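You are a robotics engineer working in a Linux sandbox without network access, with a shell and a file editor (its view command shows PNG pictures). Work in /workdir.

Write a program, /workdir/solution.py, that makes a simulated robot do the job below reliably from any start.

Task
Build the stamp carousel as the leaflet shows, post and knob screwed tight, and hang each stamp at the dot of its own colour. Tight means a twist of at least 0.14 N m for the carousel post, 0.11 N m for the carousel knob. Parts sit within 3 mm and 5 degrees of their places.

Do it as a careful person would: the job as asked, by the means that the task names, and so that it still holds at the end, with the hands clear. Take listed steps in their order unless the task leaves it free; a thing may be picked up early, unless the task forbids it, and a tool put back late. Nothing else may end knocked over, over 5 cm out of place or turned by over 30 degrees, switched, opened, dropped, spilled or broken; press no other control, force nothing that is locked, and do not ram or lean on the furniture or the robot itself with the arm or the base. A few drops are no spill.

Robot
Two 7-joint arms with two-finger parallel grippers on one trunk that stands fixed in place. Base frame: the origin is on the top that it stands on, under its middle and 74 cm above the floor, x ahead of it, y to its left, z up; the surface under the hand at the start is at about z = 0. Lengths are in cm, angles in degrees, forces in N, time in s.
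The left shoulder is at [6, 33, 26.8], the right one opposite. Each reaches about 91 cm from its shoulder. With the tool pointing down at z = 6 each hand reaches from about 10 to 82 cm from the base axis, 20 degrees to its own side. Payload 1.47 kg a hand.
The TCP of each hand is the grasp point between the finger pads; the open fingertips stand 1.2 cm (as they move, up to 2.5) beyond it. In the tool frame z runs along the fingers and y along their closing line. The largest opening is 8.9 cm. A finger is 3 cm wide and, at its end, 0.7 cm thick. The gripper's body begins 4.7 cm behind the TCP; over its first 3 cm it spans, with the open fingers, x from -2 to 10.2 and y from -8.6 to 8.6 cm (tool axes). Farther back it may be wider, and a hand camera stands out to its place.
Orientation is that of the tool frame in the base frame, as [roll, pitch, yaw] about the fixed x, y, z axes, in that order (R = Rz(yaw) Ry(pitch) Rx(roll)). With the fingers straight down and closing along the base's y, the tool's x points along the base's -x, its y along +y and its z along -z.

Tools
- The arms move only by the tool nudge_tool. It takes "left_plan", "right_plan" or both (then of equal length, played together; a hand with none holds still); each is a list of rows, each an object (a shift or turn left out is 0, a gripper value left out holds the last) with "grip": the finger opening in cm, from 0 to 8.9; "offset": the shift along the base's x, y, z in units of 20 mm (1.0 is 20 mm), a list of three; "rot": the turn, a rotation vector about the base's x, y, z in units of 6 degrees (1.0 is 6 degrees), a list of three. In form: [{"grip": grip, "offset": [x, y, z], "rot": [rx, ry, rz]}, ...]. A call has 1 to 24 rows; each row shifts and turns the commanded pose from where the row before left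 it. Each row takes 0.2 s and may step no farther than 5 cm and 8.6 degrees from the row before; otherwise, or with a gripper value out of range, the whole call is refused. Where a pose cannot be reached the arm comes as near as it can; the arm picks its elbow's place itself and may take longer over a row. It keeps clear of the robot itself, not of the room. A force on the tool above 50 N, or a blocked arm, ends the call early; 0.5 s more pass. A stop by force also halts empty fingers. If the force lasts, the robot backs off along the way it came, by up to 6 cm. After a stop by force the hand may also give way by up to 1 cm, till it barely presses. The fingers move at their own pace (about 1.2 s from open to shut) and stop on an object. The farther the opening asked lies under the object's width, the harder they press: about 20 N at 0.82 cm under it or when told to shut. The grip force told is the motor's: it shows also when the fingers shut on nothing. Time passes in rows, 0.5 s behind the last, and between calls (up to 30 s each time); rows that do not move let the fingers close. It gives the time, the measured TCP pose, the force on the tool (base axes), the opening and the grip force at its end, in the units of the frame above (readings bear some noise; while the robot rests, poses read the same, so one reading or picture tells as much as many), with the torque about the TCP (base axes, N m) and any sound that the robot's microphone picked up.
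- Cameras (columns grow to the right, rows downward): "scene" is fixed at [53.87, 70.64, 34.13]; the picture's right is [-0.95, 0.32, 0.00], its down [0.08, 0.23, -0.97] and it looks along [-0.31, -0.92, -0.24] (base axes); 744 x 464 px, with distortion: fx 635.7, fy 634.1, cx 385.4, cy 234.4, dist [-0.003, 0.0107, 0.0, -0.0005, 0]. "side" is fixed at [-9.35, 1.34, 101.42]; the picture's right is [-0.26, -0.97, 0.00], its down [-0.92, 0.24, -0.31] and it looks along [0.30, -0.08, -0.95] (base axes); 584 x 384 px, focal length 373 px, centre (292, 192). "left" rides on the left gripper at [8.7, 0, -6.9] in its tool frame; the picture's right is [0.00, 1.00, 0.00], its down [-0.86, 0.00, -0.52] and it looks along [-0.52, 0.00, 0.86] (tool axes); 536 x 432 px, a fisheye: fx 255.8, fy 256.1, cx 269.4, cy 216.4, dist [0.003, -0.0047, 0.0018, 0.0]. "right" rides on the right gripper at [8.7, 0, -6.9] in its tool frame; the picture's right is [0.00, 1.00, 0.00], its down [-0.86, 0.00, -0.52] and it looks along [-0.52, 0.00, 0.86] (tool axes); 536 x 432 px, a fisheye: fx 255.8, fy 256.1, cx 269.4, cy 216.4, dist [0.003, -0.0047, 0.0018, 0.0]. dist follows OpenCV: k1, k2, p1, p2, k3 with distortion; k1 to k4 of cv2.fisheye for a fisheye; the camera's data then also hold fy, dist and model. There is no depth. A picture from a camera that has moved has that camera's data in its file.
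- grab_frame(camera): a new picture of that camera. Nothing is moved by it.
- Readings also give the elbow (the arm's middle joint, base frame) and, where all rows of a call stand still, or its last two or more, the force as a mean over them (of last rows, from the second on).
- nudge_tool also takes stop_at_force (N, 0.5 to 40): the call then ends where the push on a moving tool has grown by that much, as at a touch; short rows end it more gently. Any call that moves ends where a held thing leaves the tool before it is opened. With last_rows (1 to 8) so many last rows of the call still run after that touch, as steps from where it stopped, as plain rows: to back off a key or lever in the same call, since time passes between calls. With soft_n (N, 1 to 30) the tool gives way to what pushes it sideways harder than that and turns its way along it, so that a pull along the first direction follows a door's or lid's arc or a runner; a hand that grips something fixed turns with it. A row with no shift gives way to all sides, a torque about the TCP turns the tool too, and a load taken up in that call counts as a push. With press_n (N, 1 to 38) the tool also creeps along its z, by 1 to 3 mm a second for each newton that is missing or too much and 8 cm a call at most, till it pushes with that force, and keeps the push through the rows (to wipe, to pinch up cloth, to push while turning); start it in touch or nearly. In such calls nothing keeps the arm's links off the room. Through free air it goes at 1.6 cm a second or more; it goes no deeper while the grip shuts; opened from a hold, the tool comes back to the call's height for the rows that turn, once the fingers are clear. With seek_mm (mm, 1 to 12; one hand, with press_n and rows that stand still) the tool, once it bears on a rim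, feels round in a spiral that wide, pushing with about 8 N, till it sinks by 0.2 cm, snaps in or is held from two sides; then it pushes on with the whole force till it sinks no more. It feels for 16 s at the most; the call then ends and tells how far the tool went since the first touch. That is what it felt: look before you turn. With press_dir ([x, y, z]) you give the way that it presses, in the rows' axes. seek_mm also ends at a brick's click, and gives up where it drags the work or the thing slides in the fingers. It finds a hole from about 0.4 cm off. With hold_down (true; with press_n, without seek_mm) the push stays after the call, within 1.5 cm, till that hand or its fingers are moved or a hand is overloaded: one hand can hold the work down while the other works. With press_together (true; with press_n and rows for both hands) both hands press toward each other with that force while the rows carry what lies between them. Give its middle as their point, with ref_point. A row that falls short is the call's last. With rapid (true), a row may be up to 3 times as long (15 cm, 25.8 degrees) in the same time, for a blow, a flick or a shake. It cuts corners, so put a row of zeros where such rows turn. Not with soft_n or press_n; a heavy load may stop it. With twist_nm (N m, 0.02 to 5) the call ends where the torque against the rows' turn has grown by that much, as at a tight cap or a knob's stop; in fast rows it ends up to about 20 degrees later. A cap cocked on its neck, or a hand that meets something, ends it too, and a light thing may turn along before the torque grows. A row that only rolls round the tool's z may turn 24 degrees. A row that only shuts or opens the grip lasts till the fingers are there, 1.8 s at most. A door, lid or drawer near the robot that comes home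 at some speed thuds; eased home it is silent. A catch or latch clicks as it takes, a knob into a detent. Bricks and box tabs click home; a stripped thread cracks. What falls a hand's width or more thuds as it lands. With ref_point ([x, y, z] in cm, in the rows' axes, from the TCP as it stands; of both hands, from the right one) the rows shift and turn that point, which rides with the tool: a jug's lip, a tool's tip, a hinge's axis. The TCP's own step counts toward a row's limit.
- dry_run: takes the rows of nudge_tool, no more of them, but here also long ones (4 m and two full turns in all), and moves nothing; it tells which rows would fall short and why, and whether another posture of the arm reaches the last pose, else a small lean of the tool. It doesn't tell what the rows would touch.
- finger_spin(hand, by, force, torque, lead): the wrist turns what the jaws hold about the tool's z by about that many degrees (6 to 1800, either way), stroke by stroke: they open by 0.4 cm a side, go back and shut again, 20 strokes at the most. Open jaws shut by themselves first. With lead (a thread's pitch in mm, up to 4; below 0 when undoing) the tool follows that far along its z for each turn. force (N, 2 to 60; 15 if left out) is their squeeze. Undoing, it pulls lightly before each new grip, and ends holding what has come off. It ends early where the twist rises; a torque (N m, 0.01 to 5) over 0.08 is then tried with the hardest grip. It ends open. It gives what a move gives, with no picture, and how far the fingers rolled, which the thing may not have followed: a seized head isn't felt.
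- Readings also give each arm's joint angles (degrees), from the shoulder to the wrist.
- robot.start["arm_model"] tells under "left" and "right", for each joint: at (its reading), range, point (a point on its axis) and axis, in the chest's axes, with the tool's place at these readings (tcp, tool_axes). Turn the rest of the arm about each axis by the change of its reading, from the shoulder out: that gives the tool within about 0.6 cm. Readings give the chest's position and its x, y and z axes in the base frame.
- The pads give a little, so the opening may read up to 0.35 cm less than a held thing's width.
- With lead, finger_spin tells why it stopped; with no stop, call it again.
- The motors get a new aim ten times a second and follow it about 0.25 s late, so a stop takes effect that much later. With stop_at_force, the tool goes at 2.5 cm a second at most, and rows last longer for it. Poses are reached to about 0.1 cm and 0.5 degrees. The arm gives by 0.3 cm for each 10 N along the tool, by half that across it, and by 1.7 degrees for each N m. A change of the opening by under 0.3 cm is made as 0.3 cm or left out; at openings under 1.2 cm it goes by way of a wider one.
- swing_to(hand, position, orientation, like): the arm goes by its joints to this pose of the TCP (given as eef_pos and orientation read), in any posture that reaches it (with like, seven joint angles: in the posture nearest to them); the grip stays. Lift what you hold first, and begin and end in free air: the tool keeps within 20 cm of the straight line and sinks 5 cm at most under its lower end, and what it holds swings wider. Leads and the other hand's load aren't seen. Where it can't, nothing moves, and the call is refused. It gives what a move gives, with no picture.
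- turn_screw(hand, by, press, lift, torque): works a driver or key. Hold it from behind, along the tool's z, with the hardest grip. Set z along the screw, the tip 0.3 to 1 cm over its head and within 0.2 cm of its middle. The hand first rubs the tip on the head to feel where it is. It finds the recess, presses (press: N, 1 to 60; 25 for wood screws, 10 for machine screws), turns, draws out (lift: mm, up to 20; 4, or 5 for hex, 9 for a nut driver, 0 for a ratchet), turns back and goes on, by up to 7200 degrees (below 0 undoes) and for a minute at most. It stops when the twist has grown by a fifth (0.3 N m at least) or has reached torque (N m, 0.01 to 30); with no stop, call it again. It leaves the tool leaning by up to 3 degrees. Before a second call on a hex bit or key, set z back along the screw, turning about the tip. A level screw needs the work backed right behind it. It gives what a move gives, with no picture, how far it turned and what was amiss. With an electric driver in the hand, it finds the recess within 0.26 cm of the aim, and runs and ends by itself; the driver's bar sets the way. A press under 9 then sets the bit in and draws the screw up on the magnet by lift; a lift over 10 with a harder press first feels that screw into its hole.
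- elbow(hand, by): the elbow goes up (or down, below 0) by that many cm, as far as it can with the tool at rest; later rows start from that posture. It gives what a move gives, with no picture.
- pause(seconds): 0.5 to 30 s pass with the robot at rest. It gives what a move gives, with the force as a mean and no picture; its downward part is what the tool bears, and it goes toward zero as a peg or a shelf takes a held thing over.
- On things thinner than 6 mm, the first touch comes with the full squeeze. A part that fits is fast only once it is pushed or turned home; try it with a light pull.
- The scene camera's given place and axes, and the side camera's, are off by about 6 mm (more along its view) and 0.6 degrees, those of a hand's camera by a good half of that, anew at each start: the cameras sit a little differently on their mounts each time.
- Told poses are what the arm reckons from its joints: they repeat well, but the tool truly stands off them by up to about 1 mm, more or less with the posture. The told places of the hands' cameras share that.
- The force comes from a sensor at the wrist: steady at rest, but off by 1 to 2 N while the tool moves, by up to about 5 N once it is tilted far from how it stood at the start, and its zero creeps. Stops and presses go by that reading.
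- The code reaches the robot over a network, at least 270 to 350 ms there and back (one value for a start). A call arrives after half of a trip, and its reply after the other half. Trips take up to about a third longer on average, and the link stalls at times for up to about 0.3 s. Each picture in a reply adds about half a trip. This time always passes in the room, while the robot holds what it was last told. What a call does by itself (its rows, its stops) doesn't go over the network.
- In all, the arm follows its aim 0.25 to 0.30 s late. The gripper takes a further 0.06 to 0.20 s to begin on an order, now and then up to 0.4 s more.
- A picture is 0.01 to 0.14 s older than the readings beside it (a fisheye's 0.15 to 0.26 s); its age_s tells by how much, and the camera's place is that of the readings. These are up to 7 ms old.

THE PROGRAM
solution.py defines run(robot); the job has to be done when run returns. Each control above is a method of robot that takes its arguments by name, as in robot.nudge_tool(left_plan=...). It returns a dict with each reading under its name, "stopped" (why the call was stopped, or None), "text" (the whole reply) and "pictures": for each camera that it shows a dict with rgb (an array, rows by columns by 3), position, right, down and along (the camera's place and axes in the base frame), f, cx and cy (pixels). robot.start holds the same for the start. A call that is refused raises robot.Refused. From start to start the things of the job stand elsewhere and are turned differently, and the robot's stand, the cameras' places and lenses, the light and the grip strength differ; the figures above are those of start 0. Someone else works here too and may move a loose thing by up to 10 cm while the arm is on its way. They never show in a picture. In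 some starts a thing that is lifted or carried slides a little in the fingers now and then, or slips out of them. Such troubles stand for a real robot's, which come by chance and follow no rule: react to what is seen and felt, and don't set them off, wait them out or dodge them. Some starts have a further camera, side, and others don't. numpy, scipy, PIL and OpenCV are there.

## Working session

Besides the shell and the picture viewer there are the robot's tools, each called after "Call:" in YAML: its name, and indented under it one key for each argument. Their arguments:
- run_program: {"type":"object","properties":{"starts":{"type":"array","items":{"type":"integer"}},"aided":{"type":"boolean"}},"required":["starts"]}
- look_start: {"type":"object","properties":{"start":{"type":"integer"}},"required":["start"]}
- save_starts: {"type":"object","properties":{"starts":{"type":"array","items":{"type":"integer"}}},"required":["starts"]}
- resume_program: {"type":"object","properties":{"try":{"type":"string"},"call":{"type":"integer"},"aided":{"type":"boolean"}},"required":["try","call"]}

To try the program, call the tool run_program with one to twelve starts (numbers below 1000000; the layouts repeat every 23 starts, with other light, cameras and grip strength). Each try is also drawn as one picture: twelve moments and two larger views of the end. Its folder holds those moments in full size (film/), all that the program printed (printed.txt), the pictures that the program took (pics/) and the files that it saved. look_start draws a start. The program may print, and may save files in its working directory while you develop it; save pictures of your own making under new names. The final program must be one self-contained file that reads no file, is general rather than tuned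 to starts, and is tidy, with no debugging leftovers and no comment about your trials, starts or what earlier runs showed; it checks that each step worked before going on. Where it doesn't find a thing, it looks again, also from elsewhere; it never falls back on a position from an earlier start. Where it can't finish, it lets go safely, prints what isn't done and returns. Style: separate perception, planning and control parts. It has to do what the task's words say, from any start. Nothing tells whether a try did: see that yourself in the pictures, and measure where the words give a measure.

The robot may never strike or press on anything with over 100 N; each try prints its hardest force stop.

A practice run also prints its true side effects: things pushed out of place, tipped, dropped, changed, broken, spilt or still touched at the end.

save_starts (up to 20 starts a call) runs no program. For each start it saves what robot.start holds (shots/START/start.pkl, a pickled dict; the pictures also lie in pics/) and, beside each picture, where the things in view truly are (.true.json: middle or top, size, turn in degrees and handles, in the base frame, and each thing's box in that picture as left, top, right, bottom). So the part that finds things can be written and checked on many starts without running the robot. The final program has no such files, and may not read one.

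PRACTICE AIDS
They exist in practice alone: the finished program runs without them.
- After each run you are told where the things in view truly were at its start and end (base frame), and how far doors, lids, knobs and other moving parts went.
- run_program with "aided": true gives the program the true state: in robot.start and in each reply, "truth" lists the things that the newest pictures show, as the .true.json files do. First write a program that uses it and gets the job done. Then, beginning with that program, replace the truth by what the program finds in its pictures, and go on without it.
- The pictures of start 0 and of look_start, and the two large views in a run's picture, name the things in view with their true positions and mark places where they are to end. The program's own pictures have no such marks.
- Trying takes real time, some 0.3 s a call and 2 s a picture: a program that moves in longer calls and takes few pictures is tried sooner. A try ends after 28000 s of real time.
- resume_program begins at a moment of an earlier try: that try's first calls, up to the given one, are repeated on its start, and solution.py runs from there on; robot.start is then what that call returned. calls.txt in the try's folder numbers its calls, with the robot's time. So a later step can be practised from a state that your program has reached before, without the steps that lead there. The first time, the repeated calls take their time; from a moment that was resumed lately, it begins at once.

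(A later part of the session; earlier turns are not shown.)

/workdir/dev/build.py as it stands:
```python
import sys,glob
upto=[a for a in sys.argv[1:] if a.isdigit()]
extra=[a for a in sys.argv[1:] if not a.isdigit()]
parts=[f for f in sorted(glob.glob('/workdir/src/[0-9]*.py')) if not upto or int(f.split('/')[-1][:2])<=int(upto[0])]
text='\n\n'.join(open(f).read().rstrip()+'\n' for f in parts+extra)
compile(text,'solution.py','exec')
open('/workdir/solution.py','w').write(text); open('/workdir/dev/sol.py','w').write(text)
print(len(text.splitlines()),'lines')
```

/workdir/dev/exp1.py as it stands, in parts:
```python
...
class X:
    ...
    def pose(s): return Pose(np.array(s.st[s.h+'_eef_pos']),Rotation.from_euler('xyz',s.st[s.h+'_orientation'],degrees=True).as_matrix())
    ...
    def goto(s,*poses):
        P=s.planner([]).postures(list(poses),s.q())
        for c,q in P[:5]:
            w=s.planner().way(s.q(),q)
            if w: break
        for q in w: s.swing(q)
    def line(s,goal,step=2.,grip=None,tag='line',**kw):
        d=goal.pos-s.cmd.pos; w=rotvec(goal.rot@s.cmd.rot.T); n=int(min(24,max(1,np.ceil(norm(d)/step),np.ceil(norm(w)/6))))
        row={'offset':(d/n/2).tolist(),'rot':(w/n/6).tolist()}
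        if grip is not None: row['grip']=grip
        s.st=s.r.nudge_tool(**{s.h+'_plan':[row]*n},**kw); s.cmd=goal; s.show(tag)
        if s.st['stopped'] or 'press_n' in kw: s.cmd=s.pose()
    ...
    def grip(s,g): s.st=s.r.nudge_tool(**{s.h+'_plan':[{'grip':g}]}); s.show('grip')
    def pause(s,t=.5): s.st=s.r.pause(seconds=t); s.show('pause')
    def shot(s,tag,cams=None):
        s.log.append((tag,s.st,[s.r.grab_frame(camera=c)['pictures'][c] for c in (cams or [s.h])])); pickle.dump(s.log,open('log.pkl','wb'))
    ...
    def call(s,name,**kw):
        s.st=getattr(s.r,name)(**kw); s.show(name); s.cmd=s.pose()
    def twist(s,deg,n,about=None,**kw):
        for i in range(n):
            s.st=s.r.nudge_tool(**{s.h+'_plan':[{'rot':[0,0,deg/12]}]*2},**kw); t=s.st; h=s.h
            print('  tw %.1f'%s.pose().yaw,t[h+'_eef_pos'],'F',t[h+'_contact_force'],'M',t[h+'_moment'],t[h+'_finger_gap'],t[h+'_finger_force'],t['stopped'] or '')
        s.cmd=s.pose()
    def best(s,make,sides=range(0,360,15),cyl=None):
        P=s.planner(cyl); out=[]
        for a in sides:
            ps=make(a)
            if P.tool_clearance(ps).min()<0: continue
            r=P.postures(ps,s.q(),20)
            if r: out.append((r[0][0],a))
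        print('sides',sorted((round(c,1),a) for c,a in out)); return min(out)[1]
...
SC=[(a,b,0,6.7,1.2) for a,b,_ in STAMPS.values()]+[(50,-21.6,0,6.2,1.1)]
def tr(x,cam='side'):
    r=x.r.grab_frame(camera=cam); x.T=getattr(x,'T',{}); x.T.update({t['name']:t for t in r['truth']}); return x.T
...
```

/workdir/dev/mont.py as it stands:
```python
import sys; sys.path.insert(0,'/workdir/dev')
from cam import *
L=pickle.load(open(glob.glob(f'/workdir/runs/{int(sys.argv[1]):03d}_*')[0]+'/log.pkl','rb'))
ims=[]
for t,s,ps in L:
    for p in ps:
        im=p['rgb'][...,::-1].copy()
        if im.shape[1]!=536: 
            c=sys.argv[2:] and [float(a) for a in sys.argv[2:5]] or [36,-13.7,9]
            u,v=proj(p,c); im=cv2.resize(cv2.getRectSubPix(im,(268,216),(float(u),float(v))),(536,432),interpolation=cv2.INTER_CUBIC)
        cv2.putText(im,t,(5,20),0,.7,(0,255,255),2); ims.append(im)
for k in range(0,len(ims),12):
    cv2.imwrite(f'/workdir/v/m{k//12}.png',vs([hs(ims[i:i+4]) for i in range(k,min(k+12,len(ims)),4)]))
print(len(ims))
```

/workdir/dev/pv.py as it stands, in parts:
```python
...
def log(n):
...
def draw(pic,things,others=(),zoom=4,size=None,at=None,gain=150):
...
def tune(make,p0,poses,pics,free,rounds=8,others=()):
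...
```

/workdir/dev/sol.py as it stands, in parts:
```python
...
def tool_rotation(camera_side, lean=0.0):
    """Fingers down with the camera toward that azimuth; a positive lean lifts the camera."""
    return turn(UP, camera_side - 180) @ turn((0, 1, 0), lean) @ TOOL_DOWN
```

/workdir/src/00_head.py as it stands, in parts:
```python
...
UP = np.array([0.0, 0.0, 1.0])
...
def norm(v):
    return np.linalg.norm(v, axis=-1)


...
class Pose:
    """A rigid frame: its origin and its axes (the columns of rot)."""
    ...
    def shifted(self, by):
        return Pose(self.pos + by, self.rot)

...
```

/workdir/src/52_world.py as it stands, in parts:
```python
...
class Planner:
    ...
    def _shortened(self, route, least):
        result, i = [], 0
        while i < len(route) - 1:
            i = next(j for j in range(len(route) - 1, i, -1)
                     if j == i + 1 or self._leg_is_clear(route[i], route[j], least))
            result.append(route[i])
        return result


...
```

View /workdir/v/a.png

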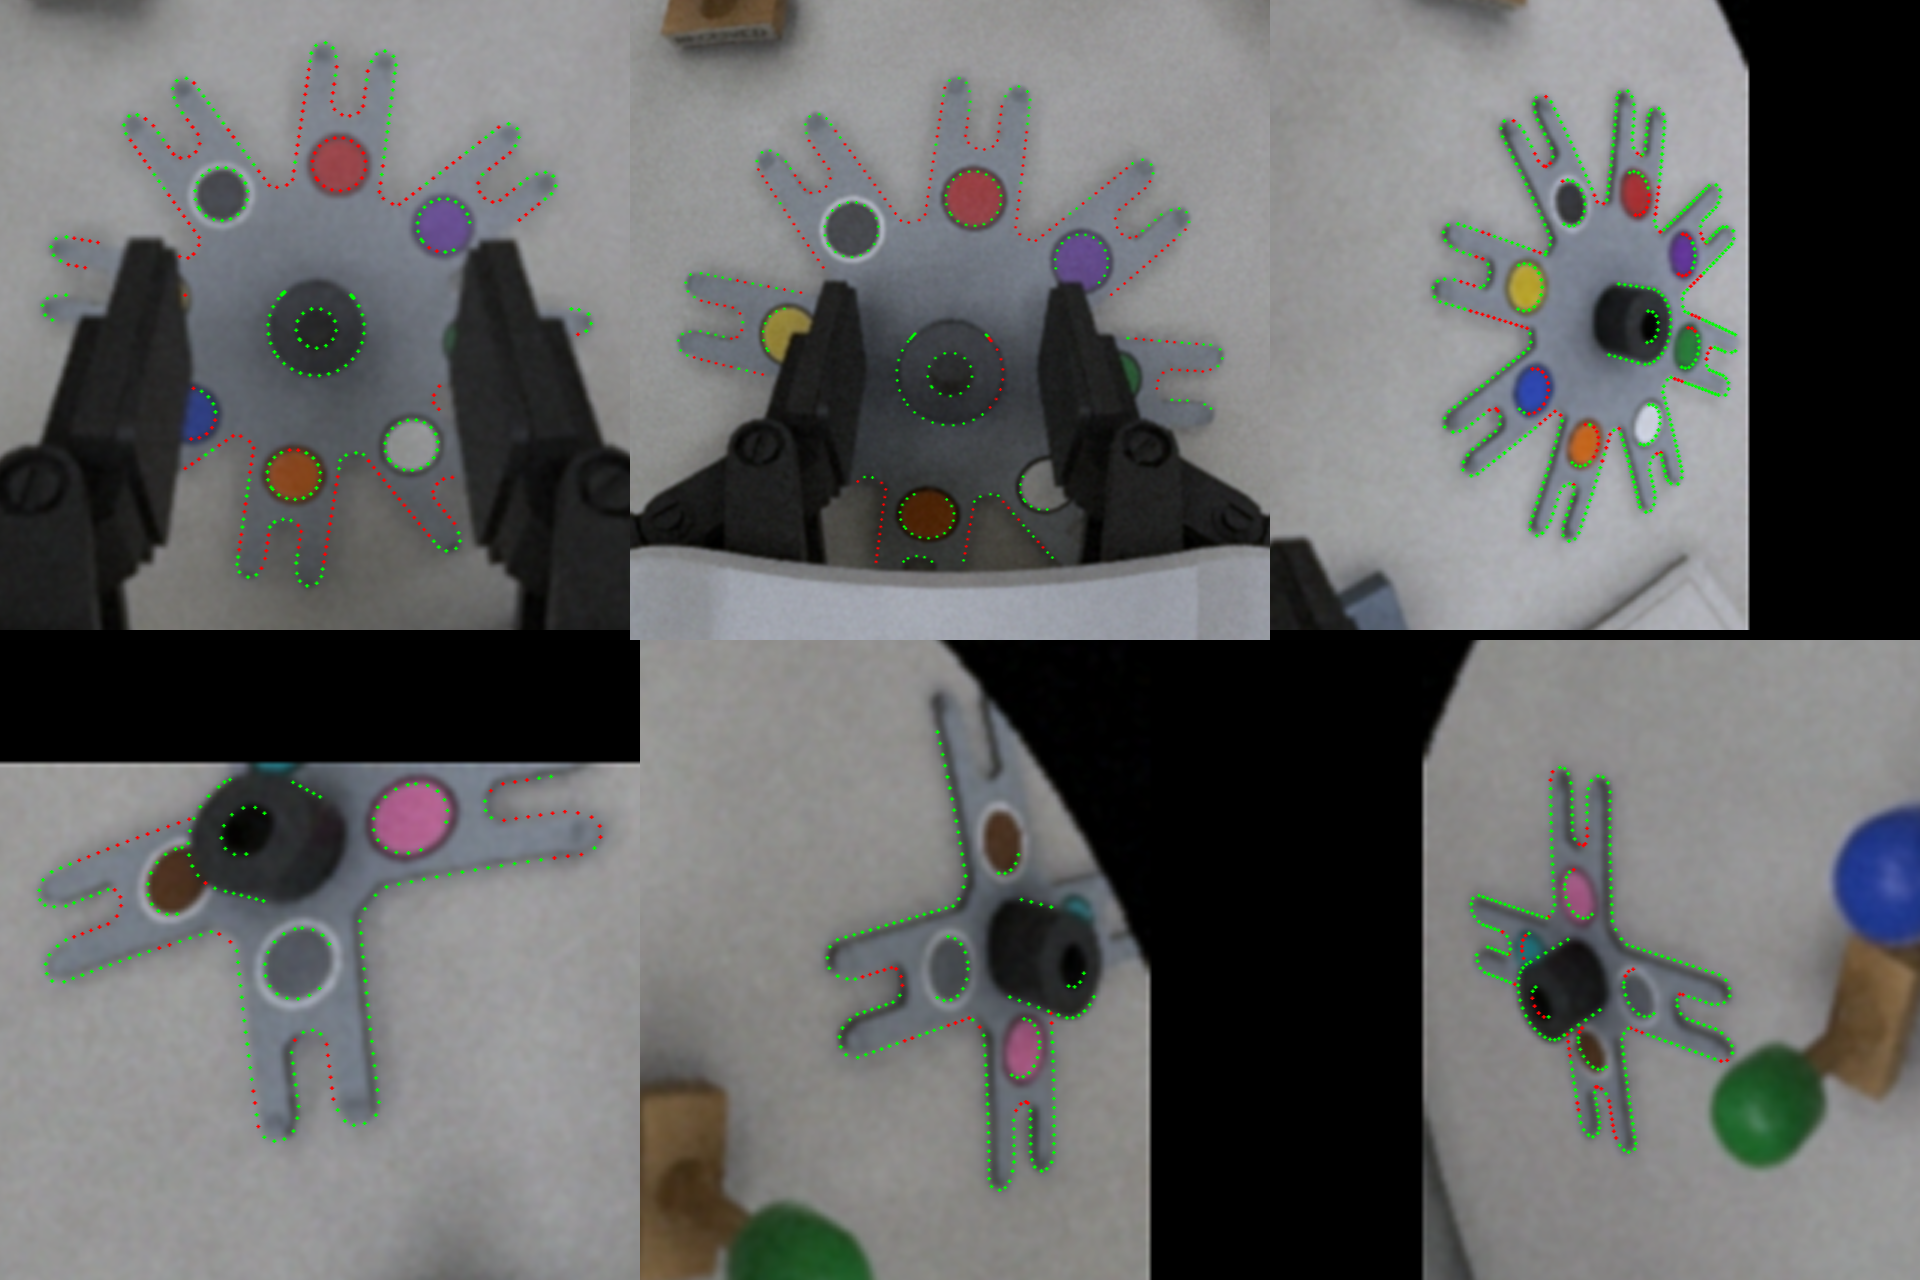

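```bash
cd /workdir
grep -n "35[5-8]\.[0-9] s" runs/012_start0/calls.txt
cat > dev/e.py <<'E'
def run(robot):
    x=X(robot); x.line(x.cmd.shifted(UP*8))
    post=np.array([36.3,-13.72,0]); base=[(36.3,-13.75,0,9.8,1.2),(36.3,-13.75,3,10,8.1)]; rod=[(36.3,-13.75,0,19.3,.6)]
    x.cyl=SC+base+rod; x.grip(4)
    V=lambda p,side,z: Pose(np.array([p[0],p[1],z]),tool_rotation(side))
    sp=(49.92,-21.58); C=SC[:-1]+base
    s=x.best(lambda a:[V(sp,a,12),V(sp,a,6)],cyl=C); x.goto(V(sp,s,12),V(sp,s,6)); x.line(V(sp,s,6.0),step=1,stop_at_force=5); x.grip(0); x.line(V(sp,s,28)); x.pause()
    s=x.best(lambda a:[V(post,a,27),V(post,a,15.8)],cyl=C); x.goto(V(post,s,26.5),V(post,s,15.8)); x.shot('spacer over',['right','scene'])
    x.line(V(post,s,23),step=.2,stop_at_force=3)
    if x.st['stopped']: return
    x.line(V(post,s,15.3),step=.4,stop_at_force=3); x.shot('spacer down'); x.grip(4); x.line(V(post,s,25))
    d=(43.39,-39.72); D=tr(x,'scene')['large fork disc']; turn_by=D['yaw']+88.7
    s=x.best(lambda a:[V(d,a,10),V(d,a,3)],cyl=C); x.goto(V(d,s,10),V(d,s,3)); x.line(V(d,s,3.0),step=1,stop_at_force=5); x.grip(0); x.line(V(d,s,25)); x.pause()
    s+=turn_by; x.goto(V(post,s,23.2),V(post,s,19)); x.shot('disc over',['right','scene'])
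    x.line(V(post,s,18.5),step=.2,stop_at_force=3); x.shot('disc down'); x.grip(4.6); x.line(V(post,s,26))
    k=(17.64,-10.89); x.cyl+=[(36.3,-13.75,16,16.4,6.1)]
    s=x.best(lambda a:[V(k,a,10),V(k,a,3.2)],cyl=C); x.goto(V(k,s,10),V(k,s,3.2)); x.line(V(k,s,3.2),step=1,stop_at_force=5); x.grip(0); x.line(V(k,s,25)); x.pause()
    s=x.best(lambda a:[V(post,a,24),V(post,a-90,21)],cyl=C); x.goto(V(post,s,23.6),V(post,s-90,21)); x.shot('knob over',['right','scene'])
    x.line(V(post,s,21),step=.15,stop_at_force=4); x.pause(); x.shot('knob on',['right','scene'])
    x.call('finger_spin',hand='right',by=1800,lead=1.0,torque=0.18); x.shot('knob spun',['right','scene'])
    T=tr(x,'scene'); print({n:(t['centre'],t['yaw'],t['tilt']) for n,t in T.items() if 'disc' in n or 'spacer' in n})
E
python3 dev/build.py dev/am.py dev/exp1.py dev/e.py
```

```text
127:127 355.3 s nudge_tool
128:128 355.6 s grab_frame
129:129 356.2 s grab_frame
130:130 356.7 s grab_frame
131:131 358.2 s nudge_tool
833 lines
```

Call:
resume_program:
  try: "012_start0"
  call: 127
  aided: true

```text
start 0: the program crashed; ended at 429 s after 36 calls; force stops 0; side effects: carousel knob is still touched; picture: runs/013_start0/film.png
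truly, at the start (base frame, cm): carousel foot middle [36.2, -13.7, 1.4], turned -167.0 degrees; spacer tube middle [50.0, -21.6, 3.1], turned 51.0 degrees; large fork disc middle [42.9, 8.7, 1.1], turned -83.0 degrees; black knob stamp middle [30.0, 7.7, 3.4], turned 59.0 degrees; yellow knob stamp middle [15.8, 18.9, 3.4], turned -64.0 degrees; blue knob stamp middle [35.1, -25.2, 3.4], turned -2.0 degrees; orange knob stamp middle [21.8, 1.6, 3.4], turned -119.0 degrees; white knob stamp middle [20.0, -36.1, 3.4], turned -61.0 degrees; green knob stamp middle [41.0, -28.3, 3.4], turned -12.0 degrees; purple knob stamp middle [21.3, -21.3, 3.4], turned -135.0 degrees; red knob stamp middle [29.3, 16.4, 3.4], turned 70.0 degrees; small fork disc middle [43.5, -39.8, 1.1], turned -89.0 degrees; pink knob stamp middle [27.0, -35.1, 3.1], turned 7.0 degrees; teal knob stamp middle [19.0, -4.3, 3.1], turned 63.0 degrees; brown knob stamp middle [27.7, -40.1, 3.1], turned -174.0 degrees; grey knob stamp middle [8.2, 1.1, 3.1], turned -20.0 degrees
truly, at the end (base frame, cm): carousel foot middle [36.3, -13.7, 1.4], turned -167.0 degrees; spacer tube middle [50.0, -21.6, 3.1], turned 103.0 degrees; large fork disc middle [36.3, -13.7, 8.7], turned -68.0 degrees; black knob stamp middle [30.0, 7.7, 3.4], turned 59.0 degrees; yellow knob stamp middle [15.8, 18.9, 3.4], turned -64.0 degrees; blue knob stamp middle [39.0, -20.1, 6.7], turned 23.0 degrees; orange knob stamp middle [42.5, -16.2, 6.7], turned 72.0 degrees; white knob stamp middle [20.0, -36.1, 3.4], turned -61.0 degrees; green knob stamp middle [41.0, -28.3, 3.4], turned -12.0 degrees; purple knob stamp middle [21.3, -21.3, 3.4], turned -135.0 degrees; red knob stamp middle [29.3, 16.4, 3.4], turned 70.0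 degrees; small fork disc middle [36.3, -13.7, 10.9], turned -75.0 degrees; pink knob stamp middle [27.0, -35.1, 3.1], turned 7.0 degrees; teal knob stamp middle [19.0, -4.3, 3.1], turned 63.0 degrees; brown knob stamp middle [27.7, -40.1, 3.1], turned -174.0 degrees; grey knob stamp middle [8.2, 1.1, 3.1], turned -20.0 degrees
10.9, 3.21] err [ 0.02 -0.01  0.01] [ 0.   0.  -0.1] F [-0.4, -0.1, -0.5] M [0.02, -0.04, -0.02] gap 4.56 0.1 [ -8.  52.  89. 153. 109. -57.  79.]  
grip t 422.6 [17.66, -10.9, 3.24] err [ 0.02 -0.01  0.04] [-0. -0.  0.] F [-0.2, -0.2, -0.3] M [0.02, -0.01, -0.02] gap 2.96 19.9 [ -8.  52.  89. 153. 109. -57.  79.]  
line t 426.2 [17.64, -10.9, 25.02] err [ 0.   -0.01  0.02] [-0. -0.  0.] F [0.1, 0.6, -0.6] M [-0.09, 0.03, -0.02] gap 2.96 20.2 [-30.  42. 124. 131. 146. -78.  51.]  
pause t 427.7 [17.64, -10.9, 24.98] err [ 0.   -0.01 -0.02] [-0. -0.  0.] F [0.1, 0.3, -0.5] M [-0.06, 0.03, -0.02] gap 2.96 19.9 [-30.  42. 124. 132. 146. -78.  51.]  
sides [(np.float64(1.9), 0), (np.float64(1.9), 15), (np.float64(1.9), 60), (np.float64(1.9), 75), (np.float64(1.9), 90), (np.float64(1.9), 105), (np.float64(1.9), 300), (np.float64(1.9), 315), (np.float64(1.9), 330), (np.float64(1.9), 345), (np.float64(2.0), 30), (np.float64(2.0), 45), (np.float64(2.0), 135), (np.float64(2.0), 150), (np.float64(2.0), 165), (np.float64(2.1), 120), (np.float64(2.2), 180), (np.float64(2.2), 285), (np.float64(2.8), 195), (np.float64(3.0), 210), (np.float64(3.2), 225), (np.float64(4.1), 255), (np.float64(4.7), 240), (np.float64(5.0), 270)]
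Traceback (most recent call last):
  File "solution.py", line 830, in run
    s=x.best(lambda a:[V(post,a,24),V(post,a-90,21)],cyl=C); x.goto(V(post,s,23.6),V(post,s-90,21)); x.shot('knob over',['right','scene'])
                                                             ~~~~~~^^^^^^^^^^^^^^^^^^^^^^^^^^^^^^^^
  File "solution.py", line 755, in goto
    for q in w: s.swing(q)
                ~~~~~~~^^^
  File "solution.py", line 749, in swing
    p=s.K[s.h].pose(q); s.st=s.r.swing_to(hand=s.h,position=p.pos.tolist(),orientation=Rotation.from_matrix(p.rot).as_euler('xyz',degrees=True).tolist(),like=q.tolist()); s.cmd=p; s.show('swing')
                             ~~~~~~~~~~~~^^^^^^^^^^^^^^^^^^^^^^^^^^^^^^^^^^^^^^^^^^^^^^^^^^^^^^^^^^^^^^^^^^^^^^^^^^^^^^^^^^^^^^^^^^^^^^^^^^^^^^^^^^^^^^^^^^^^^^^^^^^^^^^^
Refused: it found no way there; nothing moved
```

```bash
cd /workdir && grep -v -e ^sides runs/013_start0/printed.txt | sed 's/err.*F \[/F [/; s/stopped in row.*/STOP/' | cut -c1-250; python3 dev/mont.py 13 36 -13.7 18
```

```text
line t 357.0 [43.31, -16.62, 23.62] F [0.1, 0.5, -0.1] M [-0.08, 0.03, -0.01] gap 3.61 0.1 [ 24. -12.  -0. 128.   0.  64.  47.]  
grip t 358.4 [43.32, -16.63, 23.58] F [0.0, 0.9, -0.4] M [-0.14, 0.01, -0.01] gap 3.99 0.0 [ 24. -12.  -0. 128.   0.  64.  47.]  
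swing t 360.4 [49.94, -21.57, 12.04] F [-0.5, 0.3, -0.4] M [-0.06, -0.05, -0.02] gap 3.99 0.1 [ 18.   6.  -4. 129.   1.  45.  59.]  
line t 363.7 [49.93, -21.59, 6.03] F [-0.2, 0.6, -0.3] M [-0.1, -0.03, -0.01] gap 3.99 0.1 [ 18.  13.  -4. 132.   1.  36.  59.]  
grip t 365.7 [49.91, -21.6, 6.01] F [-0.1, 0.3, -0.5] M [-0.06, 0.0, -0.02] gap 2.09 19.4 [ 18.  13.  -4. 132.   1.  35.  59.]  
line t 368.8 [49.91, -21.62, 28.02] F [0.1, 0.5, -0.3] M [-0.08, 0.03, -0.01] gap 1.94 0.6 [ 18.  -5.  -3. 113.  -0.  71.  60.]  
pause t 370.1 [49.92, -21.61, 27.98] F [0.0, 0.5, -0.1] M [-0.08, 0.02, -0.02] gap 0.0 16.1 [ 18.  -4.  -3. 113.  -0.  71.  60.]  {'heard': 'thud'}
swing t 371.5 [49.92, -21.61, 27.99] F [0.0, 0.9, 0.0] M [-0.14, 0.02, -0.02] gap 0.0 16.3 [ 18.  -4.  -3. 113.  -0.  71.  60.] stopped (right hand): the held thing left the tool; the commanded pose is now the measured one 
line t 377.1 [49.95, -21.63, 24.54] F [0.1, 0.4, -0.5] M [-0.07, 0.03, -0.02] gap 0.0 16.4 [ 18.  -4.  -3. 118.  -0.  66.  60.]  
line t 382.0 [49.92, -21.64, 16.96] F [-0.2, 0.3, -0.3] M [-0.05, 0.0, -0.01] gap 0.0 15.9 [ 18.   1.  -3. 126.  -0.  53.  60.]  
grip t 384.2 [49.93, -21.64, 16.99] F [-0.3, 0.4, -0.1] M [-0.07, -0.03, -0.01] gap 3.99 0.1 [ 18.   1.  -3. 126.  -0.  53.  60.]  
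line t 386.1 [49.9, -21.61, 26.65] F [0.1, 0.2, -0.6] M [-0.04, 0.03, -0.02] gap 3.99 0.1 [ 17.  -4.  -2. 115.  -0.  69.  60.]  
swing t 389.1 [43.37, -39.73, 9.99] F [-0.4, 0.8, -0.1] M [-0.12, -0.04, -0.02] gap 3.99 0.0 [-28.  -5.  18. 146.   3.  39.  18.]  
line t 392.9 [43.45, -39.73, 2.95] F [-0.4, 0.7, -0.2] M [-0.11, -0.04, -0.01] gap 3.99 0.1 [-28.   7.  17. 148.  -5.  25.  24.]  
grip t 394.4 [43.42, -39.73, 2.92] F [-0.3, 0.3, -0.1] M [-0.07, -0.02, -0.01] gap 2.32 19.9 [-28.   7.  17. 148.  -5.  25.  24.]  
line t 397.5 [43.4, -39.73, 24.98] F [-0.3, 0.2, -1.5] M [-0.05, -0.03, -0.02] gap 2.32 20.0 [-26. -19.  14. 132.   5.  66.  16.]  
pause t 398.9 [43.4, -39.75, 24.94] F [-0.2, 0.3, -1.2] M [-0.05, -0.01, -0.01] gap 2.32 20.2 [-26. -19.  14. 132.   5.  66.  16.]  
swing t 401.3 [36.35, -13.86, 23.2] F [-0.2, -0.1, -1.2] M [0.01, -0.02, -0.01] gap 2.32 20.0 [ -9. -27.  36. 137.  17.  67.  26.]  
line t 406.0 [36.29, -13.76, 20.92] F [-1.4, 1.6, -1.7] M [0.01, 0.01, -0.01] gap 2.32 19.4 [ -9. -26.  38. 140.  18.  62.  27.] STOP
grip t 408.9 [36.25, -13.74, 20.99] F [-0.4, 0.5, -0.4] M [-0.08, -0.03, -0.01] gap 4.56 0.1 [ -9. -26.  38. 140.  18.  62.  27.]  
line t 410.4 [36.27, -13.73, 26.04] F [-0.3, 0.5, -0.5] M [-0.08, -0.03, 0.0] gap 4.56 0.0 [ -9. -28.  35. 133.  17.  71.  27.]  
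swing t 412.0 [36.32, -13.74, 32.05] F [0.0, 0.4, -0.6] M [-0.06, 0.01, -0.01] gap 4.56 0.0 [ -9. -29.  32. 124.  15.  81.  27.]  
swing t 416.2 [17.58, -10.84, 16.05] F [-0.5, -0.1, -0.4] M [0.02, -0.05, -0.02] gap 4.56 0.0 [-18.  56. 114. 144. 128. -75.  68.]  
swing t 417.4 [17.6, -10.91, 10.04] F [-0.4, 0.2, -0.3] M [-0.03, -0.04, -0.01] gap 4.56 0.0 [-15.  55. 104. 149. 120. -67.  72.]  
line t 421.1 [17.66, -10.9, 3.21] F [-0.4, -0.1, -0.5] M [0.02, -0.04, -0.02] gap 4.56 0.1 [ -8.  52.  89. 153. 109. -57.  79.]  
grip t 422.6 [17.66, -10.9, 3.24] F [-0.2, -0.2, -0.3] M [0.02, -0.01, -0.02] gap 2.96 19.9 [ -8.  52.  89. 153. 109. -57.  79.]  
line t 426.2 [17.64, -10.9, 25.02] F [0.1, 0.6, -0.6] M [-0.09, 0.03, -0.02] gap 2.96 20.2 [-30.  42. 124. 131. 146. -78.  51.]  
pause t 427.7 [17.64, -10.9, 24.98] F [0.1, 0.3, -0.5] M [-0.06, 0.03, -0.02] gap 2.96 19.9 [-30.  42. 124. 132. 146. -78.  51.]  
Traceback (most recent call last):
  File "solution.py", line 830, in run
    s=x.best(lambda a:[V(post,a,24),V(post,a-90,21)],cyl=C); x.goto(V(post,s,23.6),V(post,s-90,21)); x.shot('knob over',['right','scene'])
                                                             ~~~~~~^^^^^^^^^^^^^^^^^^^^^^^^^^^^^^^^
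  File "solution.py", line 755, in goto
    for q in w: s.swing(q)
                ~~~~~~~^^^
  File "solution.py", line 749, in swing
    p=s.K[s.h].pose(q); s.st=s.r.swing_to(hand=s.h,position=p.pos.tolist(),orientation=Rotation.from_matrix(p.rot).as_euler('xyz',degrees=True).tolist(),like=q.tolist()); s.cmd=p; s.show('swing')
                             ~~~~~~~~~~~~^^^^^^^^^^^^^^^^^^^^^^^^^^^^^^^^^^^^^^^^^^^^^^^^^^^^^^^^^^^^^^^^^^^^^^^^^^^^^^^^^^^^^^^^^^^^^^^^^^^^^^^^^^^^^^^^^^^^^^^^^^^^^^^^
Refused: it found no way there; nothing moved
6
```

```bash
cd /workdir
python3 - <<'E'
p='/workdir/src/52_world.py'
s=open(p).read()
s=s.replace('''            result.append(route[i])
        return result
''','''            result += self._legs(result[-1] if result else route[0], route[i])
        return result

    def _legs(self, a, b):
        """Cut a swing into legs on which the tool stays near the straight line."""
        path = np.array([self.chain.pose(q).pos for q in np.linspace(a, b, 9)])
        bow = norm(path - np.linspace(path[0], path[-1], 9)).max()
        sag = min(path[0, 2], path[-1, 2]) - path[:, 2].min()
        if bow < 13 and sag < 3:
            return [b]
        return self._legs(a, (a + b) / 2) + self._legs((a + b) / 2, b)
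''')
open(p,'w').write(s)
p='/workdir/dev/e.py'
s=open(p).read()
s=s.replace("x.line(V(sp,s,28)); x.pause()\n","x.line(V(sp,s,28)); x.pause()\n    if x.st['right_finger_gap']<1:\n        x.grip(4); x.line(V(sp,s,12)); x.line(V(sp,s,6),step=1,stop_at_force=5); x.grip(0); x.line(V(sp,s,28)); x.pause()\n    rep(x)\n")
s=s.replace("step=.2,stop_at_force=3)","step=.2,stop_at_force=8)").replace("x.line(V(post,s,26))","x.line(V(post,s,26)); rep(x)")
s=s.replace("def run(robot):\n    x=X(robot);","def rep(x): print('REP',{n:(t['centre'],t['yaw'],t['tilt']) for n,t in tr(x,'scene').items() if t['centre'][2]>5})\ndef run(robot):\n    x=X(robot); rep(x);")
s=s.replace("    T=tr(x,'scene'); print({n:(t['centre'],t['yaw'],t['tilt']) for n,t in T.items() if 'disc' in n or 'spacer' in n})","    rep(x); x.grip(0); x.twist(-2,8); x.grip(4.5); rep(x)")
s=s.replace("x.shot('knob on',['right','scene'])","x.shot('knob on',['right','scene']); rep(x)")
open(p,'w').write(s)
E
python3 dev/build.py dev/am.py dev/exp1.py dev/e.py
```

```text
846 lines
```

Call:
resume_program:
  try: "012_start0"
  call: 127
  aided: true

```text
start 0: the program crashed; ended at 436 s after 42 calls; force stops 0; side effects: carousel knob is still touched; picture: runs/014_start0/film.png
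truly, at the start (base frame, cm): carousel foot middle [36.2, -13.7, 1.4], turned -167.0 degrees; spacer tube middle [50.0, -21.6, 3.1], turned 51.0 degrees; large fork disc middle [42.9, 8.7, 1.1], turned -83.0 degrees; black knob stamp middle [30.0, 7.7, 3.4], turned 59.0 degrees; yellow knob stamp middle [15.8, 18.9, 3.4], turned -64.0 degrees; blue knob stamp middle [35.1, -25.2, 3.4], turned -2.0 degrees; orange knob stamp middle [21.8, 1.6, 3.4], turned -119.0 degrees; white knob stamp middle [20.0, -36.1, 3.4], turned -61.0 degrees; green knob stamp middle [41.0, -28.3, 3.4], turned -12.0 degrees; purple knob stamp middle [21.3, -21.3, 3.4], turned -135.0 degrees; red knob stamp middle [29.3, 16.4, 3.4], turned 70.0 degrees; small fork disc middle [43.5, -39.8, 1.1], turned -89.0 degrees; pink knob stamp middle [27.0, -35.1, 3.1], turned 7.0 degrees; teal knob stamp middle [19.0, -4.3, 3.1], turned 63.0 degrees; brown knob stamp middle [27.7, -40.1, 3.1], turned -174.0 degrees; grey knob stamp middle [8.2, 1.1, 3.1], turned -20.0 degrees
truly, at the end (base frame, cm): carousel foot middle [36.3, -13.7, 1.4], turned -167.0 degrees; spacer tube middle [36.4, -13.7, 12.9], turned 67.0 degrees; large fork disc middle [36.3, -13.7, 8.7], turned -68.0 degrees; black knob stamp middle [30.0, 7.7, 3.4], turned 59.0 degrees; yellow knob stamp middle [15.8, 18.9, 3.4], turned -64.0 degrees; blue knob stamp middle [39.0, -19.9, 6.7], turned 23.0 degrees; orange knob stamp middle [42.5, -16.2, 6.7], turned 72.0 degrees; white knob stamp middle [20.0, -36.1, 3.4], turned -61.0 degrees; green knob stamp middle [41.0, -28.3, 3.4], turned -12.0 degrees; purple knob stamp middle [21.3, -21.3, 3.4], turned -135.0 degrees; red knob stamp middle [29.3, 16.4, 3.4], turned 70.0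 degrees; small fork disc middle [36.3, -13.7, 17.1], turned -76.0 degrees; pink knob stamp middle [27.0, -35.1, 3.1], turned 7.0 degrees; teal knob stamp middle [19.0, -4.3, 3.1], turned 63.0 degrees; brown knob stamp middle [27.7, -40.1, 3.1], turned -174.0 degrees; grey knob stamp middle [8.2, 1.1, 3.1], turned -20.0 degrees
rr [-0.02 -0.02  0.05] [ 0.1  0.1 -0.1] F [-0.4, 0.3, 0.1] M [-0.03, -0.02, -0.02] gap 2.96 19.9 [ -8.  52.  89. 153. 109. -57.  79.]  
line t 431.6 [17.64, -10.91, 25.04] err [ 0.   -0.02  0.04] [ 0.   0.  -0.1] F [-0.4, 0.5, -0.2] M [-0.07, -0.04, -0.02] gap 2.96 19.6 [-30.  42. 124. 132. 145. -78.  51.]  
pause t 433.0 [17.65, -10.91, 25.02] err [ 0.01 -0.02  0.02] [ 0.   0.  -0.1] F [-0.3, 0.5, -0.2] M [-0.08, -0.03, -0.01] gap 2.96 19.4 [-30.  42. 124. 132. 145. -78.  51.]  
sides [(np.float64(1.9), 0), (np.float64(1.9), 15), (np.float64(1.9), 60), (np.float64(1.9), 75), (np.float64(1.9), 90), (np.float64(1.9), 105), (np.float64(1.9), 300), (np.float64(1.9), 315), (np.float64(1.9), 330), (np.float64(1.9), 345), (np.float64(2.0), 30), (np.float64(2.0), 45), (np.float64(2.0), 135), (np.float64(2.0), 150), (np.float64(2.0), 165), (np.float64(2.1), 120), (np.float64(2.2), 180), (np.float64(2.2), 285), (np.float64(2.8), 195), (np.float64(3.0), 210), (np.float64(3.2), 225), (np.float64(4.1), 255), (np.float64(4.7), 240), (np.float64(5.0), 270)]
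swing t 435.4 [32.6, 4.13, 19.57] err [ 0.06 -0.05 -0.04] [-0.  -0.1  0. ] F [0.6, 1.0, -0.5] M [-0.11, 0.05, -0.05] gap 2.96 19.9 [-24.  24. 101. 131. 113. -39.  58.]  
Traceback (most recent call last):
  File "solution.py", line 843, in run
    s=x.best(lambda a:[V(post,a,24),V(post,a-90,21)],cyl=C); x.goto(V(post,s,23.6),V(post,s-90,21)); x.shot('knob over',['right','scene'])
                                                             ~~~~~~^^^^^^^^^^^^^^^^^^^^^^^^^^^^^^^^
  File "solution.py", line 764, in goto
    for q in w: s.swing(q)
                ~~~~~~~^^^
  File "solution.py", line 758, in swing
    p=s.K[s.h].pose(q); s.st=s.r.swing_to(hand=s.h,position=p.pos.tolist(),orientation=Rotation.from_matrix(p.rot).as_euler('xyz',degrees=True).tolist(),like=q.tolist()); s.cmd=p; s.show('swing')
                             ~~~~~~~~~~~~^^^^^^^^^^^^^^^^^^^^^^^^^^^^^^^^^^^^^^^^^^^^^^^^^^^^^^^^^^^^^^^^^^^^^^^^^^^^^^^^^^^^^^^^^^^^^^^^^^^^^^^^^^^^^^^^^^^^^^^^^^^^^^^^
Refused: it found no way there; nothing moved
```

```bash
cd /workdir && grep -v -e ^sides runs/014_start0/printed.txt | sed 's/err.*F \[/F [/; s/stopped in row.*/STOP/' | cut -c1-330; python3 dev/mont.py 14 36 -13.7 18
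```

```text
REP {'large fork disc': ([36.3, -13.7, 8.8], -68.0, 2), 'blue knob stamp': ([38.9, -19.9, 6.5], 23.0, 2), 'orange knob stamp': ([42.4, -16.2, 6.5], 72.0, 2)}
line t 357.6 [43.28, -16.63, 23.57] F [-0.3, 0.4, -0.6] M [-0.06, -0.02, -0.01] gap 3.61 0.1 [ 24. -12.  -0. 129.   0.  63.  47.]  
grip t 359.0 [43.3, -16.62, 23.58] F [-0.2, 0.8, -0.2] M [-0.13, -0.01, -0.01] gap 3.99 0.0 [ 24. -12.  -0. 128.   0.  64.  47.]  
swing t 361.0 [49.92, -21.62, 12.02] F [-0.1, 0.5, -0.5] M [-0.08, 0.0, -0.01] gap 3.99 0.1 [ 18.   6.  -4. 129.   1.  46.  59.]  
line t 364.3 [49.92, -21.63, 6.0] F [-0.2, 0.9, -0.1] M [-0.13, -0.02, -0.01] gap 3.99 0.1 [ 18.  13.  -4. 132.   1.  36.  58.]  
grip t 366.2 [49.9, -21.63, 6.0] F [0.0, 0.7, -0.5] M [-0.11, 0.01, -0.01] gap 2.09 19.6 [ 18.  13.  -4. 132.   1.  36.  59.]  
line t 369.3 [49.86, -21.63, 28.03] F [-0.3, 0.2, -0.7] M [-0.04, -0.02, -0.02] gap 2.09 19.6 [ 18.  -5.  -3. 113.  -0.  71.  60.]  
pause t 370.7 [49.86, -21.63, 27.99] F [-0.2, 0.4, -0.5] M [-0.07, -0.01, -0.02] gap 2.09 19.6 [ 18.  -5.  -3. 113.  -0.  71.  60.]  
REP {'spacer tube': ([49.9, -21.7, 25.1], 51.0, 0), 'large fork disc': ([36.3, -13.7, 8.8], -68.0, 2), 'blue knob stamp': ([38.9, -19.9, 6.5], 23.0, 2), 'orange knob stamp': ([42.4, -16.2, 6.5], 72.0, 2)}
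swing t 373.3 [36.28, -13.76, 26.51] F [0.1, 0.8, -0.7] M [-0.12, 0.03, -0.01] gap 2.09 19.8 [ 26. -23.   6. 133.   2.  70.  60.]  
line t 378.8 [36.26, -13.72, 23.07] F [0.1, 0.4, -0.5] M [-0.07, 0.03, -0.01] gap 2.09 20.2 [ 26. -22.   6. 138.   2.  64.  60.]  
line t 384.0 [36.31, -13.69, 15.81] F [-0.1, 0.3, 0.1] M [-0.07, 0.04, -0.02] gap 2.09 20.0 [ 25. -16.   7. 146.   2.  50.  61.] STOP
grip t 386.1 [36.31, -13.69, 15.8] F [0.0, 0.1, -0.1] M [-0.02, 0.01, -0.02] gap 3.99 0.1 [ 25. -16.   7. 146.   2.  50.  61.]  
line t 388.1 [36.28, -13.81, 25.01] F [-0.1, 0.6, -0.6] M [-0.09, 0.0, -0.01] gap 3.99 0.0 [ 25. -22.   7. 135.   3.  67.  60.]  
swing t 391.4 [43.33, -39.77, 10.01] F [0.2, 0.6, -0.7] M [-0.08, 0.05, -0.02] gap 3.99 0.0 [-28.  -5.  18. 146.   2.  39.  18.]  
line t 395.2 [43.36, -39.71, 2.97] F [-0.4, 0.4, -0.5] M [-0.05, -0.04, -0.02] gap 3.99 0.0 [-27.   7.  16. 148.  -5.  25.  23.]  
grip t 396.7 [43.35, -39.72, 2.98] F [-0.4, 0.1, -0.3] M [-0.04, -0.03, -0.02] gap 2.32 19.3 [-27.   7.  16. 148.  -5.  25.  24.]  
line t 399.8 [43.4, -39.69, 25.0] F [-0.4, 0.2, -1.0] M [-0.03, -0.03, -0.02] gap 2.32 19.7 [-26. -19.  14. 132.   5.  66.  16.]  
pause t 401.2 [43.4, -39.69, 24.95] F [-0.1, 0.1, -1.5] M [-0.02, 0.0, -0.01] gap 2.32 20.5 [-26. -19.  14. 132.   5.  66.  16.]  
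swing t 403.6 [36.39, -13.84, 23.21] F [-0.1, 0.2, -1.0] M [-0.03, -0.01, 0.0] gap 2.32 20.4 [ -8. -27.  35. 137.  16.  66.  28.]  
line t 408.2 [36.4, -13.82, 21.13] F [-0.3, 0.1, -1.2] M [-0.02, -0.04, -0.02] gap 2.32 20.2 [ -8. -25.  36. 140.  16.  62.  28.] STOP
grip t 411.2 [36.29, -13.68, 21.16] F [-0.4, 0.0, -0.1] M [0.0, -0.05, -0.02] gap 4.56 0.0 [ -7. -26.  36. 140.  16.  63.  28.]  
line t 412.7 [36.14, -13.67, 26.04] F [-0.3, 0.2, -0.8] M [-0.04, -0.01, -0.01] gap 4.56 0.1 [ -7. -28.  33. 134.  16.  71.  27.]  
REP {'spacer tube': ([36.4, -13.7, 12.9], 67.0, 0), 'large fork disc': ([36.3, -13.7, 8.7], -68.0, 0), 'blue knob stamp': ([39.0, -19.9, 6.7], 23.0, 0), 'orange knob stamp': ([42.5, -16.2, 6.7], 72.0, 0), 'small fork disc': ([36.3, -13.7, 17.1], -76.0, 0)}
swing t 414.9 [36.2, -13.71, 32.12] F [-0.4, -0.1, -0.9] M [0.01, -0.04, -0.01] gap 4.56 0.1 [ -7. -29.  31. 125.  15.  81.  27.]  
swing t 417.6 [36.31, 11.57, 16.05] F [0.9, 1.2, -0.8] M [-0.05, 0.1, 0.06] gap 4.56 0.1 [-11.  15.  72. 134.  73.   2.  47.]  
swing t 419.5 [27.72, 4.36, 11.52] F [0.1, 1.1, -0.6] M [-0.11, 0.03, -0.04] gap 4.56 0.0 [-15.  35.  93. 140. 100. -36.  59.]  
swing t 421.4 [17.63, -10.91, 15.99] F [-0.3, 0.2, -0.4] M [-0.02, -0.02, -0.02] gap 4.56 0.0 [-18.  56. 114. 144. 128. -75.  68.]  
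swing t 422.8 [17.65, -10.91, 10.01] F [-0.4, 0.1, -0.3] M [-0.03, -0.05, -0.02] gap 4.56 0.0 [-15.  54. 104. 149. 120. -67.  72.]  
line t 426.4 [17.63, -10.93, 3.21] F [-0.3, 0.3, -0.7] M [-0.06, -0.02, -0.01] gap 4.56 0.1 [ -8.  52.  89. 153. 108. -57.  80.]  
grip t 428.0 [17.62, -10.91, 3.25] F [-0.4, 0.3, 0.1] M [-0.03, -0.02, -0.02] gap 2.96 19.9 [ -8.  52.  89. 153. 109. -57.  79.]  
line t 431.6 [17.64, -10.91, 25.04] F [-0.4, 0.5, -0.2] M [-0.07, -0.04, -0.02] gap 2.96 19.6 [-30.  42. 124. 132. 145. -78.  51.]  
pause t 433.0 [17.65, -10.91, 25.02] F [-0.3, 0.5, -0.2] M [-0.08, -0.03, -0.01] gap 2.96 19.4 [-30.  42. 124. 132. 145. -78.  51.]  
swing t 435.4 [32.6, 4.13, 19.57] F [0.6, 1.0, -0.5] M [-0.11, 0.05, -0.05] gap 2.96 19.9 [-24.  24. 101. 131. 113. -39.  58.]  
Traceback (most recent call last):
  File "solution.py", line 843, in run
    s=x.best(lambda a:[V(post,a,24),V(post,a-90,21)],cyl=C); x.goto(V(post,s,23.6),V(post,s-90,21)); x.shot('knob over',['right','scene'])
                                                             ~~~~~~^^^^^^^^^^^^^^^^^^^^^^^^^^^^^^^^
  File "solution.py", line 764, in goto
    for q in w: s.swing(q)
                ~~~~~~~^^^
  File "solution.py", line 758, in swing
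    p=s.K[s.h].pose(q); s.st=s.r.swing_to(hand=s.h,position=p.pos.tolist(),orientation=Rotation.from_matrix(p.rot).as_euler('xyz',degrees=True).tolist(),like=q.tolist()); s.cmd=p; s.show('swing')
                             ~~~~~~~~~~~~^^^^^^^^^^^^^^^^^^^^^^^^^^^^^^^^^^^^^^^^^^^^^^^^^^^^^^^^^^^^^^^^^^^^^^^^^^^^^^^^^^^^^^^^^^^^^^^^^^^^^^^^^^^^^^^^^^^^^^^^^^^^^^^^
Refused: it found no way there; nothing moved
6
```

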